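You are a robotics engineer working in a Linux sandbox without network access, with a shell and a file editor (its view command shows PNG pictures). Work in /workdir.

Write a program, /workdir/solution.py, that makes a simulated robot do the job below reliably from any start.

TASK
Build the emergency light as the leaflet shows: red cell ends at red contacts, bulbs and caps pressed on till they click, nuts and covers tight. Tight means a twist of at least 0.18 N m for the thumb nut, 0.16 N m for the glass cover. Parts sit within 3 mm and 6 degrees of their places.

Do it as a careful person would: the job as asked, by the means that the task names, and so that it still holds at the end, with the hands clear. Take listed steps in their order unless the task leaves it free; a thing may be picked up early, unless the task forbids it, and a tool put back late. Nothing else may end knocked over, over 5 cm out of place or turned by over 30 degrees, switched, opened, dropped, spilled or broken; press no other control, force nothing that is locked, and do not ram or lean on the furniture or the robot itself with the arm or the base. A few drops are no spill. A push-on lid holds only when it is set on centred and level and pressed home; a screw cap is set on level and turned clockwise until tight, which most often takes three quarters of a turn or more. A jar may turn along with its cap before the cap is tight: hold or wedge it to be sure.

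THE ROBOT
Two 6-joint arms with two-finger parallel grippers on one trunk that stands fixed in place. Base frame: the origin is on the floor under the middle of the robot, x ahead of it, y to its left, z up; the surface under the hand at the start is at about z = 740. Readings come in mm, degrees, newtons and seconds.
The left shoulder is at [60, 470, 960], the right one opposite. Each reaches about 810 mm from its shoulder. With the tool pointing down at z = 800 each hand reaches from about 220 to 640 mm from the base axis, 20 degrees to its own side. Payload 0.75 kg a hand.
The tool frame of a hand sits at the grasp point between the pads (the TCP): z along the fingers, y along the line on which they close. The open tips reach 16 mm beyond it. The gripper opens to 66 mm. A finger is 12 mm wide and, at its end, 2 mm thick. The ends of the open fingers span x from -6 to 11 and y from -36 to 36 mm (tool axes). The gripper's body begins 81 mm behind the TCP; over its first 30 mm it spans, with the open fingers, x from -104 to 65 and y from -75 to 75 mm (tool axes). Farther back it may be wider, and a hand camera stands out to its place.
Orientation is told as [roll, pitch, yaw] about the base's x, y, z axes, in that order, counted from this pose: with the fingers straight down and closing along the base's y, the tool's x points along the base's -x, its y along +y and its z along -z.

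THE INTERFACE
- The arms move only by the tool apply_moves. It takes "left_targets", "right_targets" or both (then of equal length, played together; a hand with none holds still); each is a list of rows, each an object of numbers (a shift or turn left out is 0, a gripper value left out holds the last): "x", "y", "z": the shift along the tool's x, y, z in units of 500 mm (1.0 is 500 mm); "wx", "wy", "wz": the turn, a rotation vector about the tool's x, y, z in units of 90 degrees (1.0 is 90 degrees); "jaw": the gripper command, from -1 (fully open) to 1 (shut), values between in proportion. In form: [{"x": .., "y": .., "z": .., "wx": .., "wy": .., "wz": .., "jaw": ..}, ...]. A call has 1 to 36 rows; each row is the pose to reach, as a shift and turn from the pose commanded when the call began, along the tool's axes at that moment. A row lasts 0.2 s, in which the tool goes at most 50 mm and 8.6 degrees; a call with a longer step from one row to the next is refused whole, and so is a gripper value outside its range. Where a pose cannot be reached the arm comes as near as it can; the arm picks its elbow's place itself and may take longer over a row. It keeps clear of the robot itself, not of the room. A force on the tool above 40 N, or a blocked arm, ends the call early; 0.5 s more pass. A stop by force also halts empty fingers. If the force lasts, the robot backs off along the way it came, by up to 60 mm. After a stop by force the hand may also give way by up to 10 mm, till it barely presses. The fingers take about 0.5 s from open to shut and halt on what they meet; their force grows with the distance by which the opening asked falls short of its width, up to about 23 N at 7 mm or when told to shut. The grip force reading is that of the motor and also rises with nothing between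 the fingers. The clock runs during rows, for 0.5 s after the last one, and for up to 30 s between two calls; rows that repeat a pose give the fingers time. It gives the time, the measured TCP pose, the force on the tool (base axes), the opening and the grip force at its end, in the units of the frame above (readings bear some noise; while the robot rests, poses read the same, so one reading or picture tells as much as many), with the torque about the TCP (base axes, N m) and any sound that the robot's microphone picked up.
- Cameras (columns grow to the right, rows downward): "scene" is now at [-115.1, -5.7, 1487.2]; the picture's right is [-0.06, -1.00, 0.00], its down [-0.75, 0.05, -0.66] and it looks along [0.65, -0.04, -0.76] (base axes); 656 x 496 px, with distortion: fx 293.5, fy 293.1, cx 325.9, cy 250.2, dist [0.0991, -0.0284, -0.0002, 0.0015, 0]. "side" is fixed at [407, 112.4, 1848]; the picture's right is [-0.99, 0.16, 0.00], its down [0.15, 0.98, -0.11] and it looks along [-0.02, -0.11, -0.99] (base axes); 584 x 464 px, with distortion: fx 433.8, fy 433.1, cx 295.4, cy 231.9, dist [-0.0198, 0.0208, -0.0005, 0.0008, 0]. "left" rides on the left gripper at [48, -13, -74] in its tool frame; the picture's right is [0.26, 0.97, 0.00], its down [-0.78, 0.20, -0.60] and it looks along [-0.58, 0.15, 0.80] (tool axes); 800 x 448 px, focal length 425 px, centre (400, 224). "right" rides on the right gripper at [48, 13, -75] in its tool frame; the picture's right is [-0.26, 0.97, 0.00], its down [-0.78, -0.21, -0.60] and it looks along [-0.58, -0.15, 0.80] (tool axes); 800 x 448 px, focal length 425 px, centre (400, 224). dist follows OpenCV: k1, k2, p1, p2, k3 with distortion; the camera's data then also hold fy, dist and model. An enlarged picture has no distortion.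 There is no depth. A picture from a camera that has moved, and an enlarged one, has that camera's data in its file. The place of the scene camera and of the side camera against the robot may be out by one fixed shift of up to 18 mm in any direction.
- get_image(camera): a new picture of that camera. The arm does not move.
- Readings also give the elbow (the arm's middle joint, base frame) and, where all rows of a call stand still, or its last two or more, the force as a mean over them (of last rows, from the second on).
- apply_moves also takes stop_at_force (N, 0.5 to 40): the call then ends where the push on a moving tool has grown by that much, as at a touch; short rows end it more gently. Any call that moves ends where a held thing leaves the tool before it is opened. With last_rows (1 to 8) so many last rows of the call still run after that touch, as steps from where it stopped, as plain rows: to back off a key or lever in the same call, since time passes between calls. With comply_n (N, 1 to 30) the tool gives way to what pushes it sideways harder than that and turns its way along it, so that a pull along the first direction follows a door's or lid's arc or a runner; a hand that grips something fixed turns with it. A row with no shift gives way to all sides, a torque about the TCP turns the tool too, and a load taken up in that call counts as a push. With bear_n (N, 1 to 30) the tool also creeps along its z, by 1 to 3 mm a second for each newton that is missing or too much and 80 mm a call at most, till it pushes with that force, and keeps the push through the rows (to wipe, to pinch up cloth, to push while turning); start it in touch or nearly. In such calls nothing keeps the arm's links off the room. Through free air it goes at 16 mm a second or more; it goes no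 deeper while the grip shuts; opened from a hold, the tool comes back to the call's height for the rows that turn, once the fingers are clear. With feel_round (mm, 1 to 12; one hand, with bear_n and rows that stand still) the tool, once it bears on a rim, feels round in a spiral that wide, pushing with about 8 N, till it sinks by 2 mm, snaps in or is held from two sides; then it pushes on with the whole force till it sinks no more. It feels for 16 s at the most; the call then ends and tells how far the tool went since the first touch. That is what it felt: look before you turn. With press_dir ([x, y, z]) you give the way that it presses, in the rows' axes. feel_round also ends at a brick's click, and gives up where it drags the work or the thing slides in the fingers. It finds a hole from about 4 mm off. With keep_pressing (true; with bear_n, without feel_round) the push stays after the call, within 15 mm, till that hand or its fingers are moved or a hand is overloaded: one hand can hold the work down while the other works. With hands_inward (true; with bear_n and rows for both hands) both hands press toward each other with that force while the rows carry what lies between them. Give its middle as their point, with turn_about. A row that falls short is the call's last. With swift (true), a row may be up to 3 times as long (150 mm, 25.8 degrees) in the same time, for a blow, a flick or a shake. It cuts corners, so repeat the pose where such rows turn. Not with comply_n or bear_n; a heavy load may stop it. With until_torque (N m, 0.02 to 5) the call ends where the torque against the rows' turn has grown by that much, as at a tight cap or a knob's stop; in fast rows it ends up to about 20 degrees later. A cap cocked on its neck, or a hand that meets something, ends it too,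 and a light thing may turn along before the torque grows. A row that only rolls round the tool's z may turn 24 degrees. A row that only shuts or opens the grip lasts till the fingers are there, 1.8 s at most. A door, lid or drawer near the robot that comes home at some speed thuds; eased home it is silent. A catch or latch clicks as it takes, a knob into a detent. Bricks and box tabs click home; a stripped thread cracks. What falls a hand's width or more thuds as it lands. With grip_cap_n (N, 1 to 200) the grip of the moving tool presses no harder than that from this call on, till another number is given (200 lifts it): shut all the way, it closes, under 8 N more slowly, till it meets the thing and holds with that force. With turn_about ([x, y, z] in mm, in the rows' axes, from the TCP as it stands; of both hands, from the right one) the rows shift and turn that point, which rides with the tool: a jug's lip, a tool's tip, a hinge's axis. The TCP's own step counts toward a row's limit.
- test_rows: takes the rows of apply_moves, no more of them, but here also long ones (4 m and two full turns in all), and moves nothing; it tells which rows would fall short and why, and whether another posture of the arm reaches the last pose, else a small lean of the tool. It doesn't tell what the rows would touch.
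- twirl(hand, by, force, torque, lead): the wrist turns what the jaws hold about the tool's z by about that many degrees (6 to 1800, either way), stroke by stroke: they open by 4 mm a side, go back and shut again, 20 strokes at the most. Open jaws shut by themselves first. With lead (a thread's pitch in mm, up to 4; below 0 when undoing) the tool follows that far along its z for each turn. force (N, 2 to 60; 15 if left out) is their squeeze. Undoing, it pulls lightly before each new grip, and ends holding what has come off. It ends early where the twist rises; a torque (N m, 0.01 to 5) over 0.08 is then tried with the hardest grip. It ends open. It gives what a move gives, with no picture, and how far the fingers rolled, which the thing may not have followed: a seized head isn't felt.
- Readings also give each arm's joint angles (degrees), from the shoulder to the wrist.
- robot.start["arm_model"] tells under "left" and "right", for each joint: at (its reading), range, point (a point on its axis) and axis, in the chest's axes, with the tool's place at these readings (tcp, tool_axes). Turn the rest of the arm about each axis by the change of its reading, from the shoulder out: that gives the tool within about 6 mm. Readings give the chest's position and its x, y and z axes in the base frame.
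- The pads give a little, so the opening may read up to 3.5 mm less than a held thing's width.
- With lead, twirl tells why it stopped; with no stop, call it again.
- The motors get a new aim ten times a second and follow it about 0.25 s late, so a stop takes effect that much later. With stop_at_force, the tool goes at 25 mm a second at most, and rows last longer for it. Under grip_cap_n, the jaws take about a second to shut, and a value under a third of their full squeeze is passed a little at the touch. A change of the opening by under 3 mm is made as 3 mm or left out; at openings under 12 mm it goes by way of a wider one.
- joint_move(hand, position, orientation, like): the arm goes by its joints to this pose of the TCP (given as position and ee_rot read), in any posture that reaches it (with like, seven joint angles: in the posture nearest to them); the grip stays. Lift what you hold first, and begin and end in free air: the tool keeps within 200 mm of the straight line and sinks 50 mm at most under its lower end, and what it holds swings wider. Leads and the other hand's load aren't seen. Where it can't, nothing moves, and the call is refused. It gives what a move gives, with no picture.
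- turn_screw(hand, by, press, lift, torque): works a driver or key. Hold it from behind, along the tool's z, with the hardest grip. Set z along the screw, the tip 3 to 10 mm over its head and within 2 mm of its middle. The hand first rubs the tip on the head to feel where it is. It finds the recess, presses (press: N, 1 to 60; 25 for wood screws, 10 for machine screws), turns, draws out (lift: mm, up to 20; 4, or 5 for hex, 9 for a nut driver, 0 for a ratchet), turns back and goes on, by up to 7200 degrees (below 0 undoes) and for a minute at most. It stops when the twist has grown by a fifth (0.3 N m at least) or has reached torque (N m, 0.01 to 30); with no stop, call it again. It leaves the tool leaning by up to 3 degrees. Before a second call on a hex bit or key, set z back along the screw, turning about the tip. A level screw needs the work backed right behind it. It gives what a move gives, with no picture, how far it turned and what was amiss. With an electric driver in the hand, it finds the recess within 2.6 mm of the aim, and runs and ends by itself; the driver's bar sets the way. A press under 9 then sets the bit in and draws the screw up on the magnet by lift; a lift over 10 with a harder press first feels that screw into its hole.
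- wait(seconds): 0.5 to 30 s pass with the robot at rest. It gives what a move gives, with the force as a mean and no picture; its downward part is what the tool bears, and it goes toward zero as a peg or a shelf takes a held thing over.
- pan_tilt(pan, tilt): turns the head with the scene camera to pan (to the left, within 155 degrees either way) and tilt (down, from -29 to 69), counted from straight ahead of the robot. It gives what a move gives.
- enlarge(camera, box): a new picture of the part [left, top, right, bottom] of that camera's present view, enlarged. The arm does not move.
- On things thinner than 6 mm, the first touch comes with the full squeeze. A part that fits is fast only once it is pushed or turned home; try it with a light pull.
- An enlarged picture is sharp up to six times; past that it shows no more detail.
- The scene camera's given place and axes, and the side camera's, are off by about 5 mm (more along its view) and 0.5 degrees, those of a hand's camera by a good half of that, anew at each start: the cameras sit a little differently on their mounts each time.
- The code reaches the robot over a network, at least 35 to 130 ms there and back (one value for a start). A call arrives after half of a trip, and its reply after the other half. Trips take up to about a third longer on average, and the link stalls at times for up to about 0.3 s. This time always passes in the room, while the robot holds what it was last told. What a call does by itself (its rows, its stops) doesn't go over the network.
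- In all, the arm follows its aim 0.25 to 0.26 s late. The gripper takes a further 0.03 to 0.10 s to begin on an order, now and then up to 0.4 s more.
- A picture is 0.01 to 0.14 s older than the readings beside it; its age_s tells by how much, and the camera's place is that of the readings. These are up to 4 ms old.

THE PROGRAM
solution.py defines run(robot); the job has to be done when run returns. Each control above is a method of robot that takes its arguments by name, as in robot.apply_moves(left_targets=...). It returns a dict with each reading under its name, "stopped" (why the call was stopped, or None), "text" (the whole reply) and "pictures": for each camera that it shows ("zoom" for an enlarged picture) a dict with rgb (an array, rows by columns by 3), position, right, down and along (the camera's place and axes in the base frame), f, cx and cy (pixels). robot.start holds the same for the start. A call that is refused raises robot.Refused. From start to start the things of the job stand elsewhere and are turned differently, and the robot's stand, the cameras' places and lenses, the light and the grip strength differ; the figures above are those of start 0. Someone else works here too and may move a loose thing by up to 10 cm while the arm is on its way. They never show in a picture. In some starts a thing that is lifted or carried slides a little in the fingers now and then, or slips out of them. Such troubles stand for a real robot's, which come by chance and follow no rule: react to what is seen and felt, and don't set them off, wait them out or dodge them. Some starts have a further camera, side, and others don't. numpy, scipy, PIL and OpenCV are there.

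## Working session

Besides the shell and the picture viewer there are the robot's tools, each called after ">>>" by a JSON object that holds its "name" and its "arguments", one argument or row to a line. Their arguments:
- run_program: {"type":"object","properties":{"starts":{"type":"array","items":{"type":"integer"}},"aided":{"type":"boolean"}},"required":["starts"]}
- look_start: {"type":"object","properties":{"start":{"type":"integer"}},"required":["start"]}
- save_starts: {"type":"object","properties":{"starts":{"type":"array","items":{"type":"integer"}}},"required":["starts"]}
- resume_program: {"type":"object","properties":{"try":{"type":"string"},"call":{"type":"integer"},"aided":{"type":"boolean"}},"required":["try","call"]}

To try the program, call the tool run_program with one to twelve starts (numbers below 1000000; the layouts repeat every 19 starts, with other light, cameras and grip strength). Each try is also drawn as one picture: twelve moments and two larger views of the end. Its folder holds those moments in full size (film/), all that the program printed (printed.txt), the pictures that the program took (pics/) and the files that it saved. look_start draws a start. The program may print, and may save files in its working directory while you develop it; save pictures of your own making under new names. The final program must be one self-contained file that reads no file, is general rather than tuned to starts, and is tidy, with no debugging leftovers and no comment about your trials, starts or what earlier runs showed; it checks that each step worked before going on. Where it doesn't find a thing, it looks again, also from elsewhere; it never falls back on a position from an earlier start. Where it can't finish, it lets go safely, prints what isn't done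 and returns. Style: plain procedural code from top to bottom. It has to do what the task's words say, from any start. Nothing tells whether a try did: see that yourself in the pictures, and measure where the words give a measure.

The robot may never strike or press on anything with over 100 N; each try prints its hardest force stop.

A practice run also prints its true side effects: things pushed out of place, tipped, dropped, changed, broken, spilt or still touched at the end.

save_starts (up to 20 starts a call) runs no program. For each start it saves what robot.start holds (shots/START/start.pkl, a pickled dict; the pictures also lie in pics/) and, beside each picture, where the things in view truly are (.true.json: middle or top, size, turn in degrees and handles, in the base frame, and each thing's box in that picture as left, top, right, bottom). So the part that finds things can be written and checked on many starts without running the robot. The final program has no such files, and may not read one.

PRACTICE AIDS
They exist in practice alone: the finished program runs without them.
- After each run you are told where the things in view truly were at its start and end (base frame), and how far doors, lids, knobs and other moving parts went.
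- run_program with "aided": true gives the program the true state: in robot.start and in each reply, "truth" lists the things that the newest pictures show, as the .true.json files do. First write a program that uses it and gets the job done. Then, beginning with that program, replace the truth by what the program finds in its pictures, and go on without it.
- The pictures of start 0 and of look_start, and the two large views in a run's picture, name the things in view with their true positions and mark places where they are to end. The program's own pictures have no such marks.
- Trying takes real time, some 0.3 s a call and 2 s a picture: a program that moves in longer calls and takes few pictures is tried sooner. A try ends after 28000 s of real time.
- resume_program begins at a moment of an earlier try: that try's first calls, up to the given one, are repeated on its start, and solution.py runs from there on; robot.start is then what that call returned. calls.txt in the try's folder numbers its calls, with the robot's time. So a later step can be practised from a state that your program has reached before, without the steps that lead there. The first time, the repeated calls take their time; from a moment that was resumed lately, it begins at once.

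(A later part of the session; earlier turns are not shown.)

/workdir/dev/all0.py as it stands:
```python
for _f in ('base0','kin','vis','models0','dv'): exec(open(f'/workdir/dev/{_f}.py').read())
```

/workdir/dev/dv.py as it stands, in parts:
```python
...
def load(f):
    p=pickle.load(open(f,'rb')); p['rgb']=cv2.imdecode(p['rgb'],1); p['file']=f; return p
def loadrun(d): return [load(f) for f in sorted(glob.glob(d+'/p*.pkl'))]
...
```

View /workdir/v/a.png

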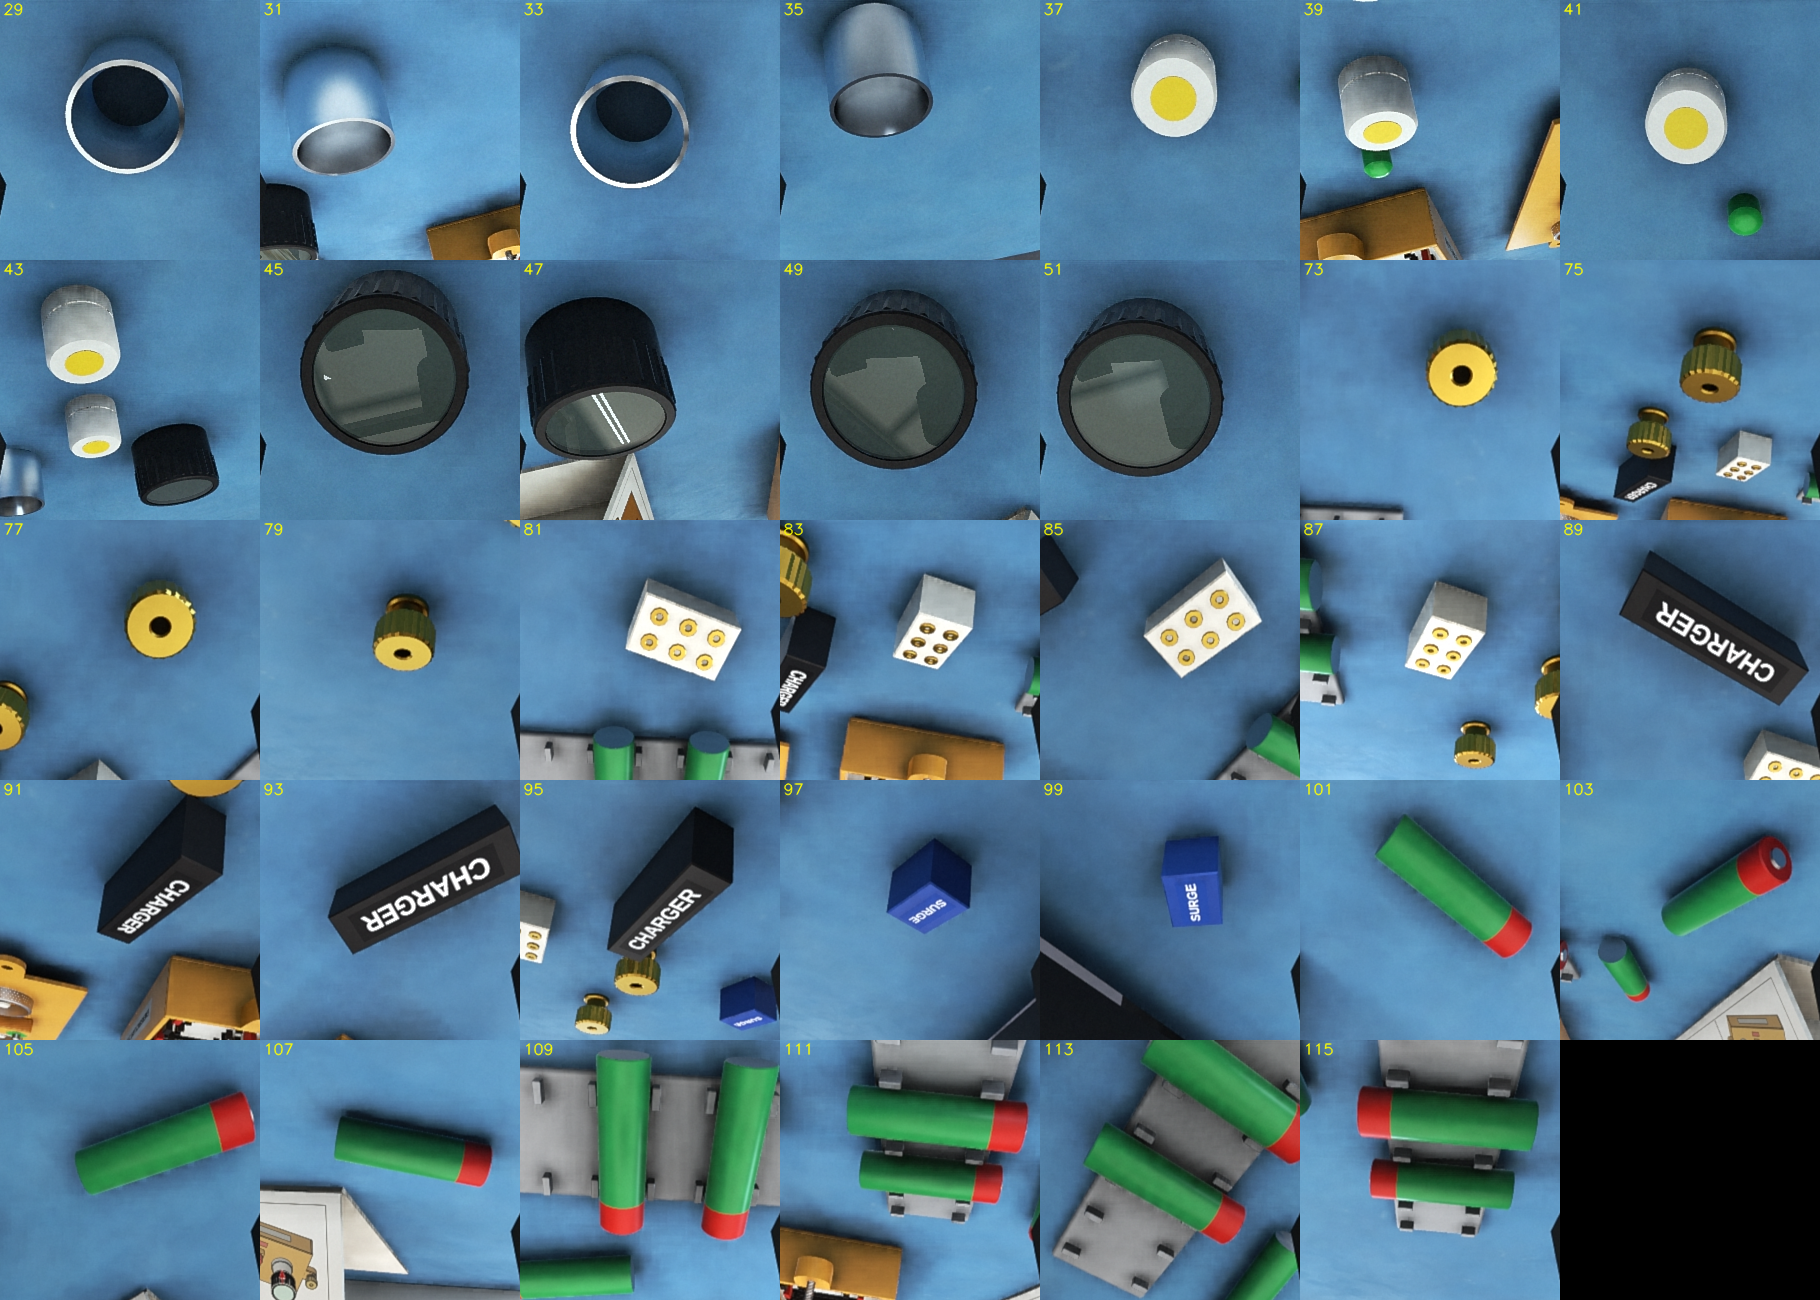

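```bash
cd /workdir && cat > dev/t5.py <<'E'
exec(open('dev/all0.py').read())
for s in range(0,19,2):
    st=pickle.load(open(f'shots/{s}/start.pkl','rb')); p=st['pictures']['scene']
    print(s,p['rgb'].shape,{k:v for k,v in p.items() if k not in('rgb','right','down','along')},st['head pan, tilt'] if 'head pan, tilt' in st else st.keys())
print(st.keys())
p=st['pictures']['left']; print({k:v for k,v in p.items() if k!='rgb'})
for p in loadrun('runs/006_start5')[:3]+loadrun('runs/004_start0')[:4]: print(p['rgb'].shape,{k:v for k,v in p.items() if k not in('rgb','r')})
E
python dev/t5.py; grep enlarge runs/006_start5/calls.txt runs/004_start0/calls.txt | head -7
```

```text
0 (496, 656, 3) {'position': array([-115.1,   -5.7, 1487.2]), 'f': 293.5, 'cx': 325.9, 'cy': 250.2, 'fy': 293.1, 'dist': array([ 0.1 , -0.03, -0.  ,  0.  ,  0.  ]), 'model': 'radial', 'age_s': 0.083} [-3.6, 49.0]
2 (496, 656, 3) {'position': array([-132.6,    9.2, 1468.7]), 'f': 238.6, 'cx': 325.9, 'cy': 250.2, 'fy': 238.3, 'dist': array([ 0.1 , -0.03, -0.  ,  0.  ,  0.  ]), 'model': 'radial', 'age_s': 0.039} [7.0, 61.6]
4 (496, 656, 3) {'position': array([-125.9,    8.1, 1474.8]), 'f': 277.5, 'cx': 325.9, 'cy': 250.2, 'fy': 277.2, 'dist': array([ 0.1 , -0.03, -0.  ,  0.  ,  0.  ]), 'model': 'radial', 'age_s': 0.041} [5.7, 57.2]
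6 (496, 656, 3) {'position': array([-117.5,   20.1, 1486.8]), 'f': 250.9, 'cx': 325.9, 'cy': 250.2, 'fy': 250.6, 'dist': array([ 0.1 , -0.03, -0.  ,  0.  ,  0.  ]), 'model': 'radial', 'age_s': 0.021} [12.7, 49.3]
8 (496, 656, 3) {'position': array([-111.1,   -9.5, 1493.6]), 'f': 253.3, 'cx': 325.9, 'cy': 250.2, 'fy': 253.0, 'dist': array([ 0.1 , -0.03, -0.  ,  0.  ,  0.  ]), 'model': 'radial', 'age_s': 0.03} [-5.6, 45.1]
10 (496, 656, 3) {'position': array([-111.3,    3.2, 1492.6]), 'f': 264.0, 'cx': 325.9, 'cy': 250.2, 'fy': 263.7, 'dist': array([ 0.1 , -0.03, -0.  ,  0.  ,  0.  ]), 'model': 'radial', 'age_s': 0.026} [1.9, 45.8]
12 (496, 656, 3) {'position': array([-125.5,    7. , 1475.2]), 'f': 321.8, 'cx': 325.9, 'cy': 250.2, 'fy': 321.4, 'dist': array([ 0.1 , -0.03, -0.  ,  0.  ,  0.  ]), 'model': 'radial', 'age_s': 0.085} [4.9, 56.9]
14 (496, 656, 3) {'position': array([-116.5,   20.3, 1488.1]), 'f': 294.7, 'cx': 325.9, 'cy': 250.2, 'fy': 294.3, 'dist': array([ 0.1 , -0.03, -0.  ,  0.  ,  0.  ]), 'model': 'radial', 'age_s': 0.131} [12.6, 48.5]
16 (496, 656, 3) {'position': array([-125.6,    0.5, 1474.7]), 'f': 273.4, 'cx': 325.9, 'cy': 250.2, 'fy': 273.0, 'dist': array([ 0.1 , -0.03, -0.  ,  0.  ,  0.  ]), 'model': 'radial', 'age_s': 0.114} [0.4, 57.3]
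18 (496, 656, 3) {'position': array([-121.4,   12.6, 1480.2]), 'f': 233.5, 'cx': 325.9, 'cy': 250.2, 'fy': 233.2, 'dist': array([ 0.1 , -0.03, -0.  ,  0.  ,  0.  ]), 'model': 'radial', 'age_s': 0.038} [8.4, 53.5]
dict_keys(['stopped', 'text', 'time', 'left_position', 'left_ee_rot', 'left_wrist_force', 'left_torque', 'left_finger_gap', 'left_gripper_force', 'left_joint angles', 'left_elbow', 'right_position', 'right_ee_rot', 'right_wrist_force', 'right_torque', 'right_finger_gap', 'right_gripper_force', 'right_joint angles', 'right_elbow', 'chest position', 'chest axes', 'head pan, tilt', 'pictures', 'arm_model'])
{'position': array([ 278. ,  122.3, 1069.9]), 'right': array([-0.25,  0.97,  0.02]), 'down': array([0.78, 0.19, 0.59]), 'along': array([ 0.57,  0.16, -0.81]), 'f': 425.4, 'cx': 400.0, 'cy': 224.0, 'age_s': 0.024}
(496, 656, 3) {'position': array([-128.2,   -7.7, 1472.6]), 'right': array([-0.1, -1. ,  0. ]), 'down': array([-0.85,  0.08, -0.52]), 'along': array([ 0.52, -0.05, -0.86]), 'f': 292.6, 'cx': 325.9, 'cy': 250.2, 'fy': 292.2, 'dist': array([ 0.1 , -0.03, -0.  ,  0.  ,  0.  ]), 'model': 'radial', 'age_s': 0.032, 'cam': 'scene', 'tag': 'scene', 'file': 'runs/006_start5/p0001.pkl'}
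(502, 656, 3) {'position': array([-128.2,   -7.7, 1472.6]), 'right': array([-0.1, -1. ,  0. ]), 'down': array([-0.85,  0.08, -0.52]), 'along': array([ 0.52, -0.05, -0.86]), 'f': 1608.0, 'cx': 445.4, 'cy': 429.0, 'age_s': 0.036, 'cam': 'scene', 'tag': 'scene', 'file': 'runs/006_start5/p0002.pkl'}
(502, 656, 3) {'position': array([-128.2,   -7.7, 1472.6]), 'right': array([-0.1, -1. ,  0. ]), 'down': array([-0.85,  0.08, -0.52]), 'along': array([ 0.52, -0.05, -0.86]), 'f': 1484.2, 'cx': 316.2, 'cy': 149.5, 'age_s': 0.04, 'cam': 'scene', 'tag': 'scene', 'file': 'runs/006_start5/p0003.pkl'}
runs/006_start5/calls.txt:4 3.8 s enlarge
runs/006_start5/calls.txt:5 4.0 s enlarge
runs/006_start5/calls.txt:8 7.6 s enlarge
runs/006_start5/calls.txt:11 10.2 s enlarge
runs/006_start5/calls.txt:14 12.8 s enlarge
runs/006_start5/calls.txt:17 16.2 s enlarge
runs/006_start5/calls.txt:20 21.0 s enlarge
```

```bash
cd /workdir && python - <<'E'
import pickle
st=pickle.load(open('shots/0/start.pkl','rb'))
for h in('left','right'):
    m=st['arm_model'][h]
    print([(j['range']) for j in m['joints']] if 'joints' in m else m)
E
cat > dev/p1_robot.py <<'E'
import cv2
import numpy as np
from scipy.optimize import least_squares
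from scipy.spatial.transform import Rotation as Rot

# ---------------------------------------------------------------- poses and kinematics

HANDS = ('left', 'right')
SIDE = {'left': 1.0, 'right': -1.0}
SHOULDER = {hand: np.array([60.0, 470.0 * SIDE[hand], 960.0]) for hand in HANDS}
UPPER_ARM, FOREARM, PALM, ELBOW_BEND = 305.83, 300.05, 199.7, 11.22
TABLE_Z = 740.0
UP = np.array([0.0, 0.0, 1.0])
FINGERS_DOWN = np.diag([-1.0, 1.0, -1.0])

world = {}
arms = {hand: {} for hand in HANDS}


class Trouble(Exception):
    """A step has not worked."""


def turn(x=0.0, y=0.0, z=0.0):
    """The rotation matrix of a rotation vector in degrees."""
    return cv2.Rodrigues(np.radians([float(x), float(y), float(z)]))[0]


def turn_of(R):
    return Rot.from_matrix(R).as_rotvec(degrees=True)


def frame(R=np.eye(3), p=(0, 0, 0)):
    T = np.eye(4)
    T[:3, :3], T[:3, 3] = R, p
    return T


def level(x, y, z, yaw=0.0):
    return frame(turn(z=yaw), (x, y, z))


def heading(T):
    return np.degrees(np.arctan2(T[1, 0] - T[0, 1], T[0, 0] + T[1, 1]))


def inverse(T):
    return frame(T[:3, :3].T, -T[:3, :3].T @ T[:3, 3])


def carry(T, points):
    return np.asarray(points, float) @ T[:3, :3].T + T[:3, 3]


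def nudged(T, change):
    """A pose shifted (mm) and turned (degrees) along and about the base's axes."""
    return frame(turn(*change[3:]) @ T[:3, :3], T[:3, 3] + change[:3])


def shifted(T, shift):
    return frame(T[:3, :3], T[:3, 3] + shift)


def gap_between(T, other):
    """The change that nudges the other pose into T."""
    return np.r_[T[:3, 3] - other[:3, 3], turn_of(T[:3, :3] @ other[:3, :3].T)]


def forward(hand, q):
    s = SIDE[hand]
    swing = turn(z=-s * q[0])
    upper, fore = swing @ turn(y=q[1] + ELBOW_BEND), swing @ turn(y=q[1] + q[2])
    R = fore @ turn(z=-s * q[3]) @ turn(y=q[4]) @ turn(z=-s * q[5])
    return frame(R, SHOULDER[hand] + upper[:, 2] * UPPER_ARM + fore[:, 2] * FOREARM + R[:, 2] * PALM)


def backward(hand, T):
    s = SIDE[hand]
    wrist = T[:3, 3] - T[:3, 2] * PALM - SHOULDER[hand]
    bend = np.arccos(np.clip((wrist @ wrist - UPPER_ARM ** 2 - FOREARM ** 2) / (2 * UPPER_ARM * FOREARM), -1, 1))
    swing = np.arctan2(wrist[1], wrist[0])
    lean = np.arctan2(np.hypot(*wrist[:2]), wrist[2]) - np.arctan2(FOREARM * np.sin(bend), UPPER_ARM + FOREARM * np.cos(bend))
    M = (turn(z=np.degrees(swing)) @ turn(y=np.degrees(lean + bend))).T @ T[:3, :3]
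    q = [-s * swing, lean, bend, -s * np.arctan2(M[1, 2], M[0, 2]), np.arccos(np.clip(M[2, 2], -1, 1)), -s * np.arctan2(M[2, 1], -M[2, 0])]
    return np.degrees(q) + (0, -ELBOW_BEND, ELBOW_BEND, 0, 0, 0)


def true_pose(hand, q, trim=None):
    """Where the tool truly is at these joint readings. The trim holds six joint offsets and a shift of the shoulder."""
    trim = arms[hand]['trim'] if trim is None else trim
    return shifted(forward(hand, q + trim[:6]), trim[6:9])


def camera_mount(hand, trim=None):
    trim = arms[hand]['trim'] if trim is None else trim
    return nudged(arms[hand]['mount'], trim[9:])


def joints_for(hand, T):
    trim = arms[hand]['trim']
    return backward(hand, shifted(T, -trim[6:9])) - trim[:6]


def reachable(hand, T):
    q = joints_for(hand, T)
    return bool((q > (-100, -40, 30, -85, 12, -168)).all() and (q < (100, 80, 150, 85, 112, 168)).all())


# ---------------------------------------------------------------- moving the arms

def ask(control, **arguments):
    reply = getattr(world['robot'], control)(**arguments)
    if 'left_position' in reply:
        world['reading'] = reply
    return reply


def read_pose(hand):
    angles = world['reading'][hand + '_ee_rot']
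    return frame(Rot.from_euler('xyz', angles, degrees=True).as_matrix() @ FINGERS_DOWN, world['reading'][hand + '_position'])


def joints(hand):
    return backward(hand, read_pose(hand))


def tool(hand):
    return true_pose(hand, joints(hand))


def opening(hand):
    return world['reading'][hand + '_finger_gap']


def play_of(hand, q):
    """By how much each joint stays off its aim when it turns up and when it turns down: sag, less or plus friction."""
    outward = forward(hand, q)[:3, 2] @ turn(z=-SIDE[hand] * q[0])[:, 0]
    elbow_load = np.sin(np.radians(q[1] + q[2])) + 0.4 * outward
    shoulder_load = np.sin(np.radians(q[1] + ELBOW_BEND)) + 0.7 * elbow_load
    return (np.array([-0.1, 0.2 * shoulder_load, 0.1 * elbow_load, -0.2, -0.22, -0.22]),
            np.array([0.1, 1.4 * shoulder_load, 0.8 * elbow_load, 0.15, 0.12, 0.18]))


def row_between(T, goal):
    step = inverse(T) @ goal
    return dict(zip(('x', 'y', 'z', 'wx', 'wy', 'wz'), np.r_[step[:3, 3] / 500, turn_of(step[:3, :3]) / 90].tolist()))


def play(hand, path, gap=None, **options):
    """Sends the arm's aim through a list of joint angles; gives the reply."""
    arm = arms[hand]
    start = forward(hand, arm['aim'])
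    rows = [row_between(start, forward(hand, q)) for q in path]
    if gap is not None:
        rows = [dict(row, jaw=float(np.clip(1 - gap / 33, -1, 1))) for row in rows]
    reply = ask('apply_moves', **{hand + '_targets': rows}, **options)
    arm['aim'] = np.array(path[-1])
    if reply['stopped'] or 'out of reach' in reply['text'] or 'bear_n' in options:
        lose_aim(hand)
    return reply


def lose_aim(hand):
    """After a stop, or a control that moves by itself, the aim is known only roughly."""
    arms[hand].update(aim=joints(hand), sure=False)


def aim_at(hand, q):
    """Sets the aim anew by a joint move; only in free air."""
    T = forward(hand, q)
    angles = Rot.from_matrix(T[:3, :3] @ FINGERS_DOWN).as_euler('xyz', degrees=True)
    ask('joint_move', hand=hand, position=T[:3, 3].tolist(), orientation=angles.tolist(), like=np.insert(q, 2, 0).tolist())
    arms[hand].update(aim=np.array(q), sure=True)


def rows_needed(hand, first, last, stride):
    poses = [forward(hand, first + (last - first) * s) for s in np.linspace(0, 1, 9)]
    steps = np.array([gap_between(a, b) for a, b in zip(poses, poses[1:])])
    return int(8 * max(np.linalg.norm(steps[:, :3], axis=1).max() / stride, np.linalg.norm(steps[:, 3:], axis=1).max() / 8)) + 1


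def travel(hand, T, gap=None, stride=42.0):
    """A long move through free air, joint by joint."""
    if not arms[hand]['sure']:
        aim_at(hand, joints(hand) - np.mean(play_of(hand, joints(hand)), 0))
    goal, first = joints_for(hand, T), arms[hand]['aim']
    rising, falling = play_of(hand, goal)
    last = goal - np.where(goal > joints(hand), rising, falling)
    count = rows_needed(hand, first, last, stride)
    path = [first + (last - first) * (i + 1) / count for i in range(count)] + [last]
    for i in range(0, len(path), 36):
        if play(hand, path[i:i + 36], gap)['stopped']:
            raise Trouble(f'the {hand} hand was stopped on its way')


def slide(hand, T, gap=None, stride=20.0, **options):
    """A short straight move that takes up the play of each joint as it goes."""
    now, aim = joints(hand), arms[hand]['aim']
    start = true_pose(hand, now)
    change = gap_between(T, start)
    count = min(int(max(np.linalg.norm(change[:3]) / stride, np.linalg.norm(change[3:]) / 5)) + 1, 35)
    path, lag = [], now - aim
    for i in range(count):
        q = joints_for(hand, nudged(start, change * (i + 1) / count))
        rising, falling = play_of(hand, q)
        edge = np.where(q > now, np.minimum(lag, rising), np.maximum(lag, falling))
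        lag = lag + (edge - lag) * np.clip(np.abs(q - now) / 0.2, 0, 1) * 0.85
        path.append(q - lag)
        now = q
    return play(hand, path + path[-1:], gap, **options)


def settle(hand, T, within=0.7, tries=5):
    """Corrects the tool's place until the readings say that it is there."""
    for _ in range(tries):
        miss = gap_between(T, tool(hand))
        if np.linalg.norm(miss[:3] * (1, 1, 0.5)) < within and np.linalg.norm(miss[3:]) < within:
            return
        if slide(hand, T)['stopped']:
            raise Trouble(f'the {hand} hand met something')


def set_jaws(hand, gap):
    play(hand, [arms[hand]['aim']] * 3, gap)
    return opening(hand)


def park(hand):
    travel(hand, frame(turn(z=30 * SIDE[hand]) @ FINGERS_DOWN, (270, 700 * SIDE[hand], 960)), 66)


def wake(robot):
    """Reads how the cameras sit on the hands; they are trimmed later."""
    world.update(robot=robot, reading=robot.start)
    for hand in HANDS:
        picture = robot.start['pictures'][hand]
        arms[hand].update(trim=np.zeros(15), mount=inverse(read_pose(hand)) @ camera_pose(picture))
        lose_aim(hand)


def camera_pose(picture):
    axes = np.c_[picture['right'], picture['down'], picture['along']]
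    return frame(Rot.from_matrix(axes).as_matrix(), picture['position'])
E
cat > dev/harness.py <<'E'

# ======== development harness
import json as _json, pickle as _pickle, time as _time
np.set_printoptions(precision=2, suppress=True, linewidth=200)
DEV = dict(n=0, tag='', t0=_time.time())
class Spy:
    def __init__(self, robot):
        self.robot, self.start, self.Refused = robot, robot.start, robot.Refused
    def __getattr__(self, name):
        def f(**kw):
            try:
                r = getattr(self.robot, name)(**kw)
            except self.Refused as e:
                open('log.jsonl', 'a').write(_json.dumps(dict(n=DEV['n'], name=name, refused=str(e)))+'\n'); raise
            DEV['n'] += 1
            if 'truth' in r: DEV['truth'] = r['truth']
            kw2 = {k: (dict(n=len(v), last=v[-1]) if k.endswith('_targets') else v) for k, v in kw.items()}
            open('log.jsonl', 'a').write(_json.dumps(dict(n=DEV['n'], name=name, tag=DEV['tag'], kw=kw2, aim={h: arms[h].get('aim') for h in HANDS},
                r={k: v for k, v in r.items() if k not in ('pictures', 'truth')}), default=lambda o: np.asarray(o).tolist())+'\n')
            if name in ('get_image', 'enlarge'):
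                p = r['pictures']['zoom' if name == 'enlarge' else kw['camera']]
                _pickle.dump(dict(p, rgb=cv2.imencode('.jpg', p['rgb'], [cv2.IMWRITE_JPEG_QUALITY, 97, cv2.IMWRITE_JPEG_SAMPLING_FACTOR, cv2.IMWRITE_JPEG_SAMPLING_FACTOR_444])[1], cam=kw['camera'], tag=DEV['tag'], truth=r.get('truth'), arms={h: {k: v for k, v in arms[h].items()} for h in HANDS},
                    r={k: v for k, v in (r if 'left_position' in r else world['reading']).items() if k not in ('pictures', 'text', 'truth', 'arm_model')}), open(f"p{DEV['n']:04d}.pkl", 'wb'))
            return r
        return f
E
cat > dev/e8.py <<'E'
def run(robot):
    wake(Spy(robot))
    for h in HANDS: park(h)
    p=robot.start['pictures']['scene']; T=camera_pose(p)
    pts=carry(inverse(T),[(x,y,740) for x in(175,480,790) for y in(-560,0,700)])
    u=cv2.projectPoints(pts,np.zeros(3),np.zeros(3),np.array([[p['f'],0,p['cx']],[0,p['fy'],p['cy']],[0,0,1]]),p['dist'])[0][:,0]
    lo=np.maximum(u.min(0),0); hi=np.minimum(u.max(0),(656,496)); n=np.ceil((hi-lo)/(.62*p['f'])).astype(int); size=(hi-lo)/n
    print(lo,hi,n)
    DEV['tag']='scene'
    for i in range(n[0]):
        for j in range(n[1]):
            a=lo+size*(i,j); ask('enlarge',camera='scene',box=np.r_[np.maximum(a-3,0),np.minimum(a+size+3,(656,496))].tolist())
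    DEV['tag']='hand'
    for h in HANDS:
        s=SIDE[h]
        for x,y,z,yaw in((260,300,930,0),(430,330,930,-20),(480,330,900,90),(300,120,930,-60)):
            travel(h,frame(turn(z=yaw*s)@FINGERS_DOWN,(x,y*s+(60 if s>0 else 40),z))); ask('get_image',camera=h)
        park(h)
    if abs(robot.start['left_position'][0]-341.7)<.2:
        DEV['tag']='grip'
        travel('right',frame(turn(x=55)@turn(z=-90)@FINGERS_DOWN,(330,-130,1020)),66)
        for yaw in(0,90,-90,-45):
            travel('left',frame(turn(z=yaw)@FINGERS_DOWN,(330,130,930)),66); ask('get_image',camera='right')
E
cat dev/p1_robot.py dev/harness.py dev/e8.py > solution.py
```

```text
{'at': [53.62, 24.47, 0.0, 66.65, 0.0, 89.9, 53.36], 'range': [[-175.0, 175.0], [-104.0, 70.0], [0.0, 0.0], [2.0, 178.0], [-175.0, 175.0], [-105.0, 126.0], [-175.0, 175.0]], 'point': [[60.0, 470.0, -48.1], [60.0, 470.0, 0.0], [60.0, 470.0, 0.0], [165.9, 326.3, 248.4], [284.5, 165.4, 244.5], [343.8, 84.9, 242.6], [342.7, 86.4, 137.8]], 'axis': [[0.0, 0.0, -1.0], [0.8051, 0.5932, 0.0], [0.0, 0.0, 0.0], [0.8051, 0.5932, 0.0], [-0.5931, 0.8049, 0.0195], [0.8051, 0.5932, 0.0001], [0.0104, -0.0143, 0.9998]], 'slides': [False, False, False, False, False, False, False], 'tcp': [341.8, 87.7, 42.8], 'tool_axes': [[-0.9999, 0.0036, 0.0097], [0.0038, 0.9999, 0.0143], [-0.0096, 0.0143, -0.9999]]}
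{'at': [51.08, 11.39, 0.0, 75.85, -0.06, 93.71, 50.8], 'range': [[-175.0, 175.0], [-104.0, 70.0], [0.0, 0.0], [2.0, 178.0], [-175.0, 175.0], [-105.0, 126.0], [-175.0, 175.0]], 'point': [[60.0, -470.0, -48.0], [60.0, -470.0, 0.0], [60.0, -470.0, 0.0], [133.9, -378.5, 282.3], [259.4, -223.1, 291.9], [322.2, -145.3, 296.8], [321.2, -146.8, 192.0]], 'axis': [[0.0, 0.0, 1.0], [-0.778, 0.6283, 0.0], [0.0, 0.0, 0.0], [-0.778, 0.6283, 0.0], [0.6276, 0.7771, 0.0481], [-0.778, 0.6283, -0.001], [-0.0097, -0.0135, -0.9999]], 'slides': [False, False, False, False, False, False, False], 'tcp': [320.3, -148.1, 97.0], 'tool_axes': [[-1.0, -0.0039, 0.0089], [-0.004, 0.9999, -0.0135], [-0.0089, -0.0135, -0.9999]]}
```

```bash
cd /workdir && sed -i 's/(q < (100, 80, 150, 85, 112, 168))/(q < (100, 69, 160, 85, 120, 168))/' dev/p1_robot.py && cat dev/p1_robot.py dev/harness.py dev/e8.py > solution.py
```

```text
(no output)
```

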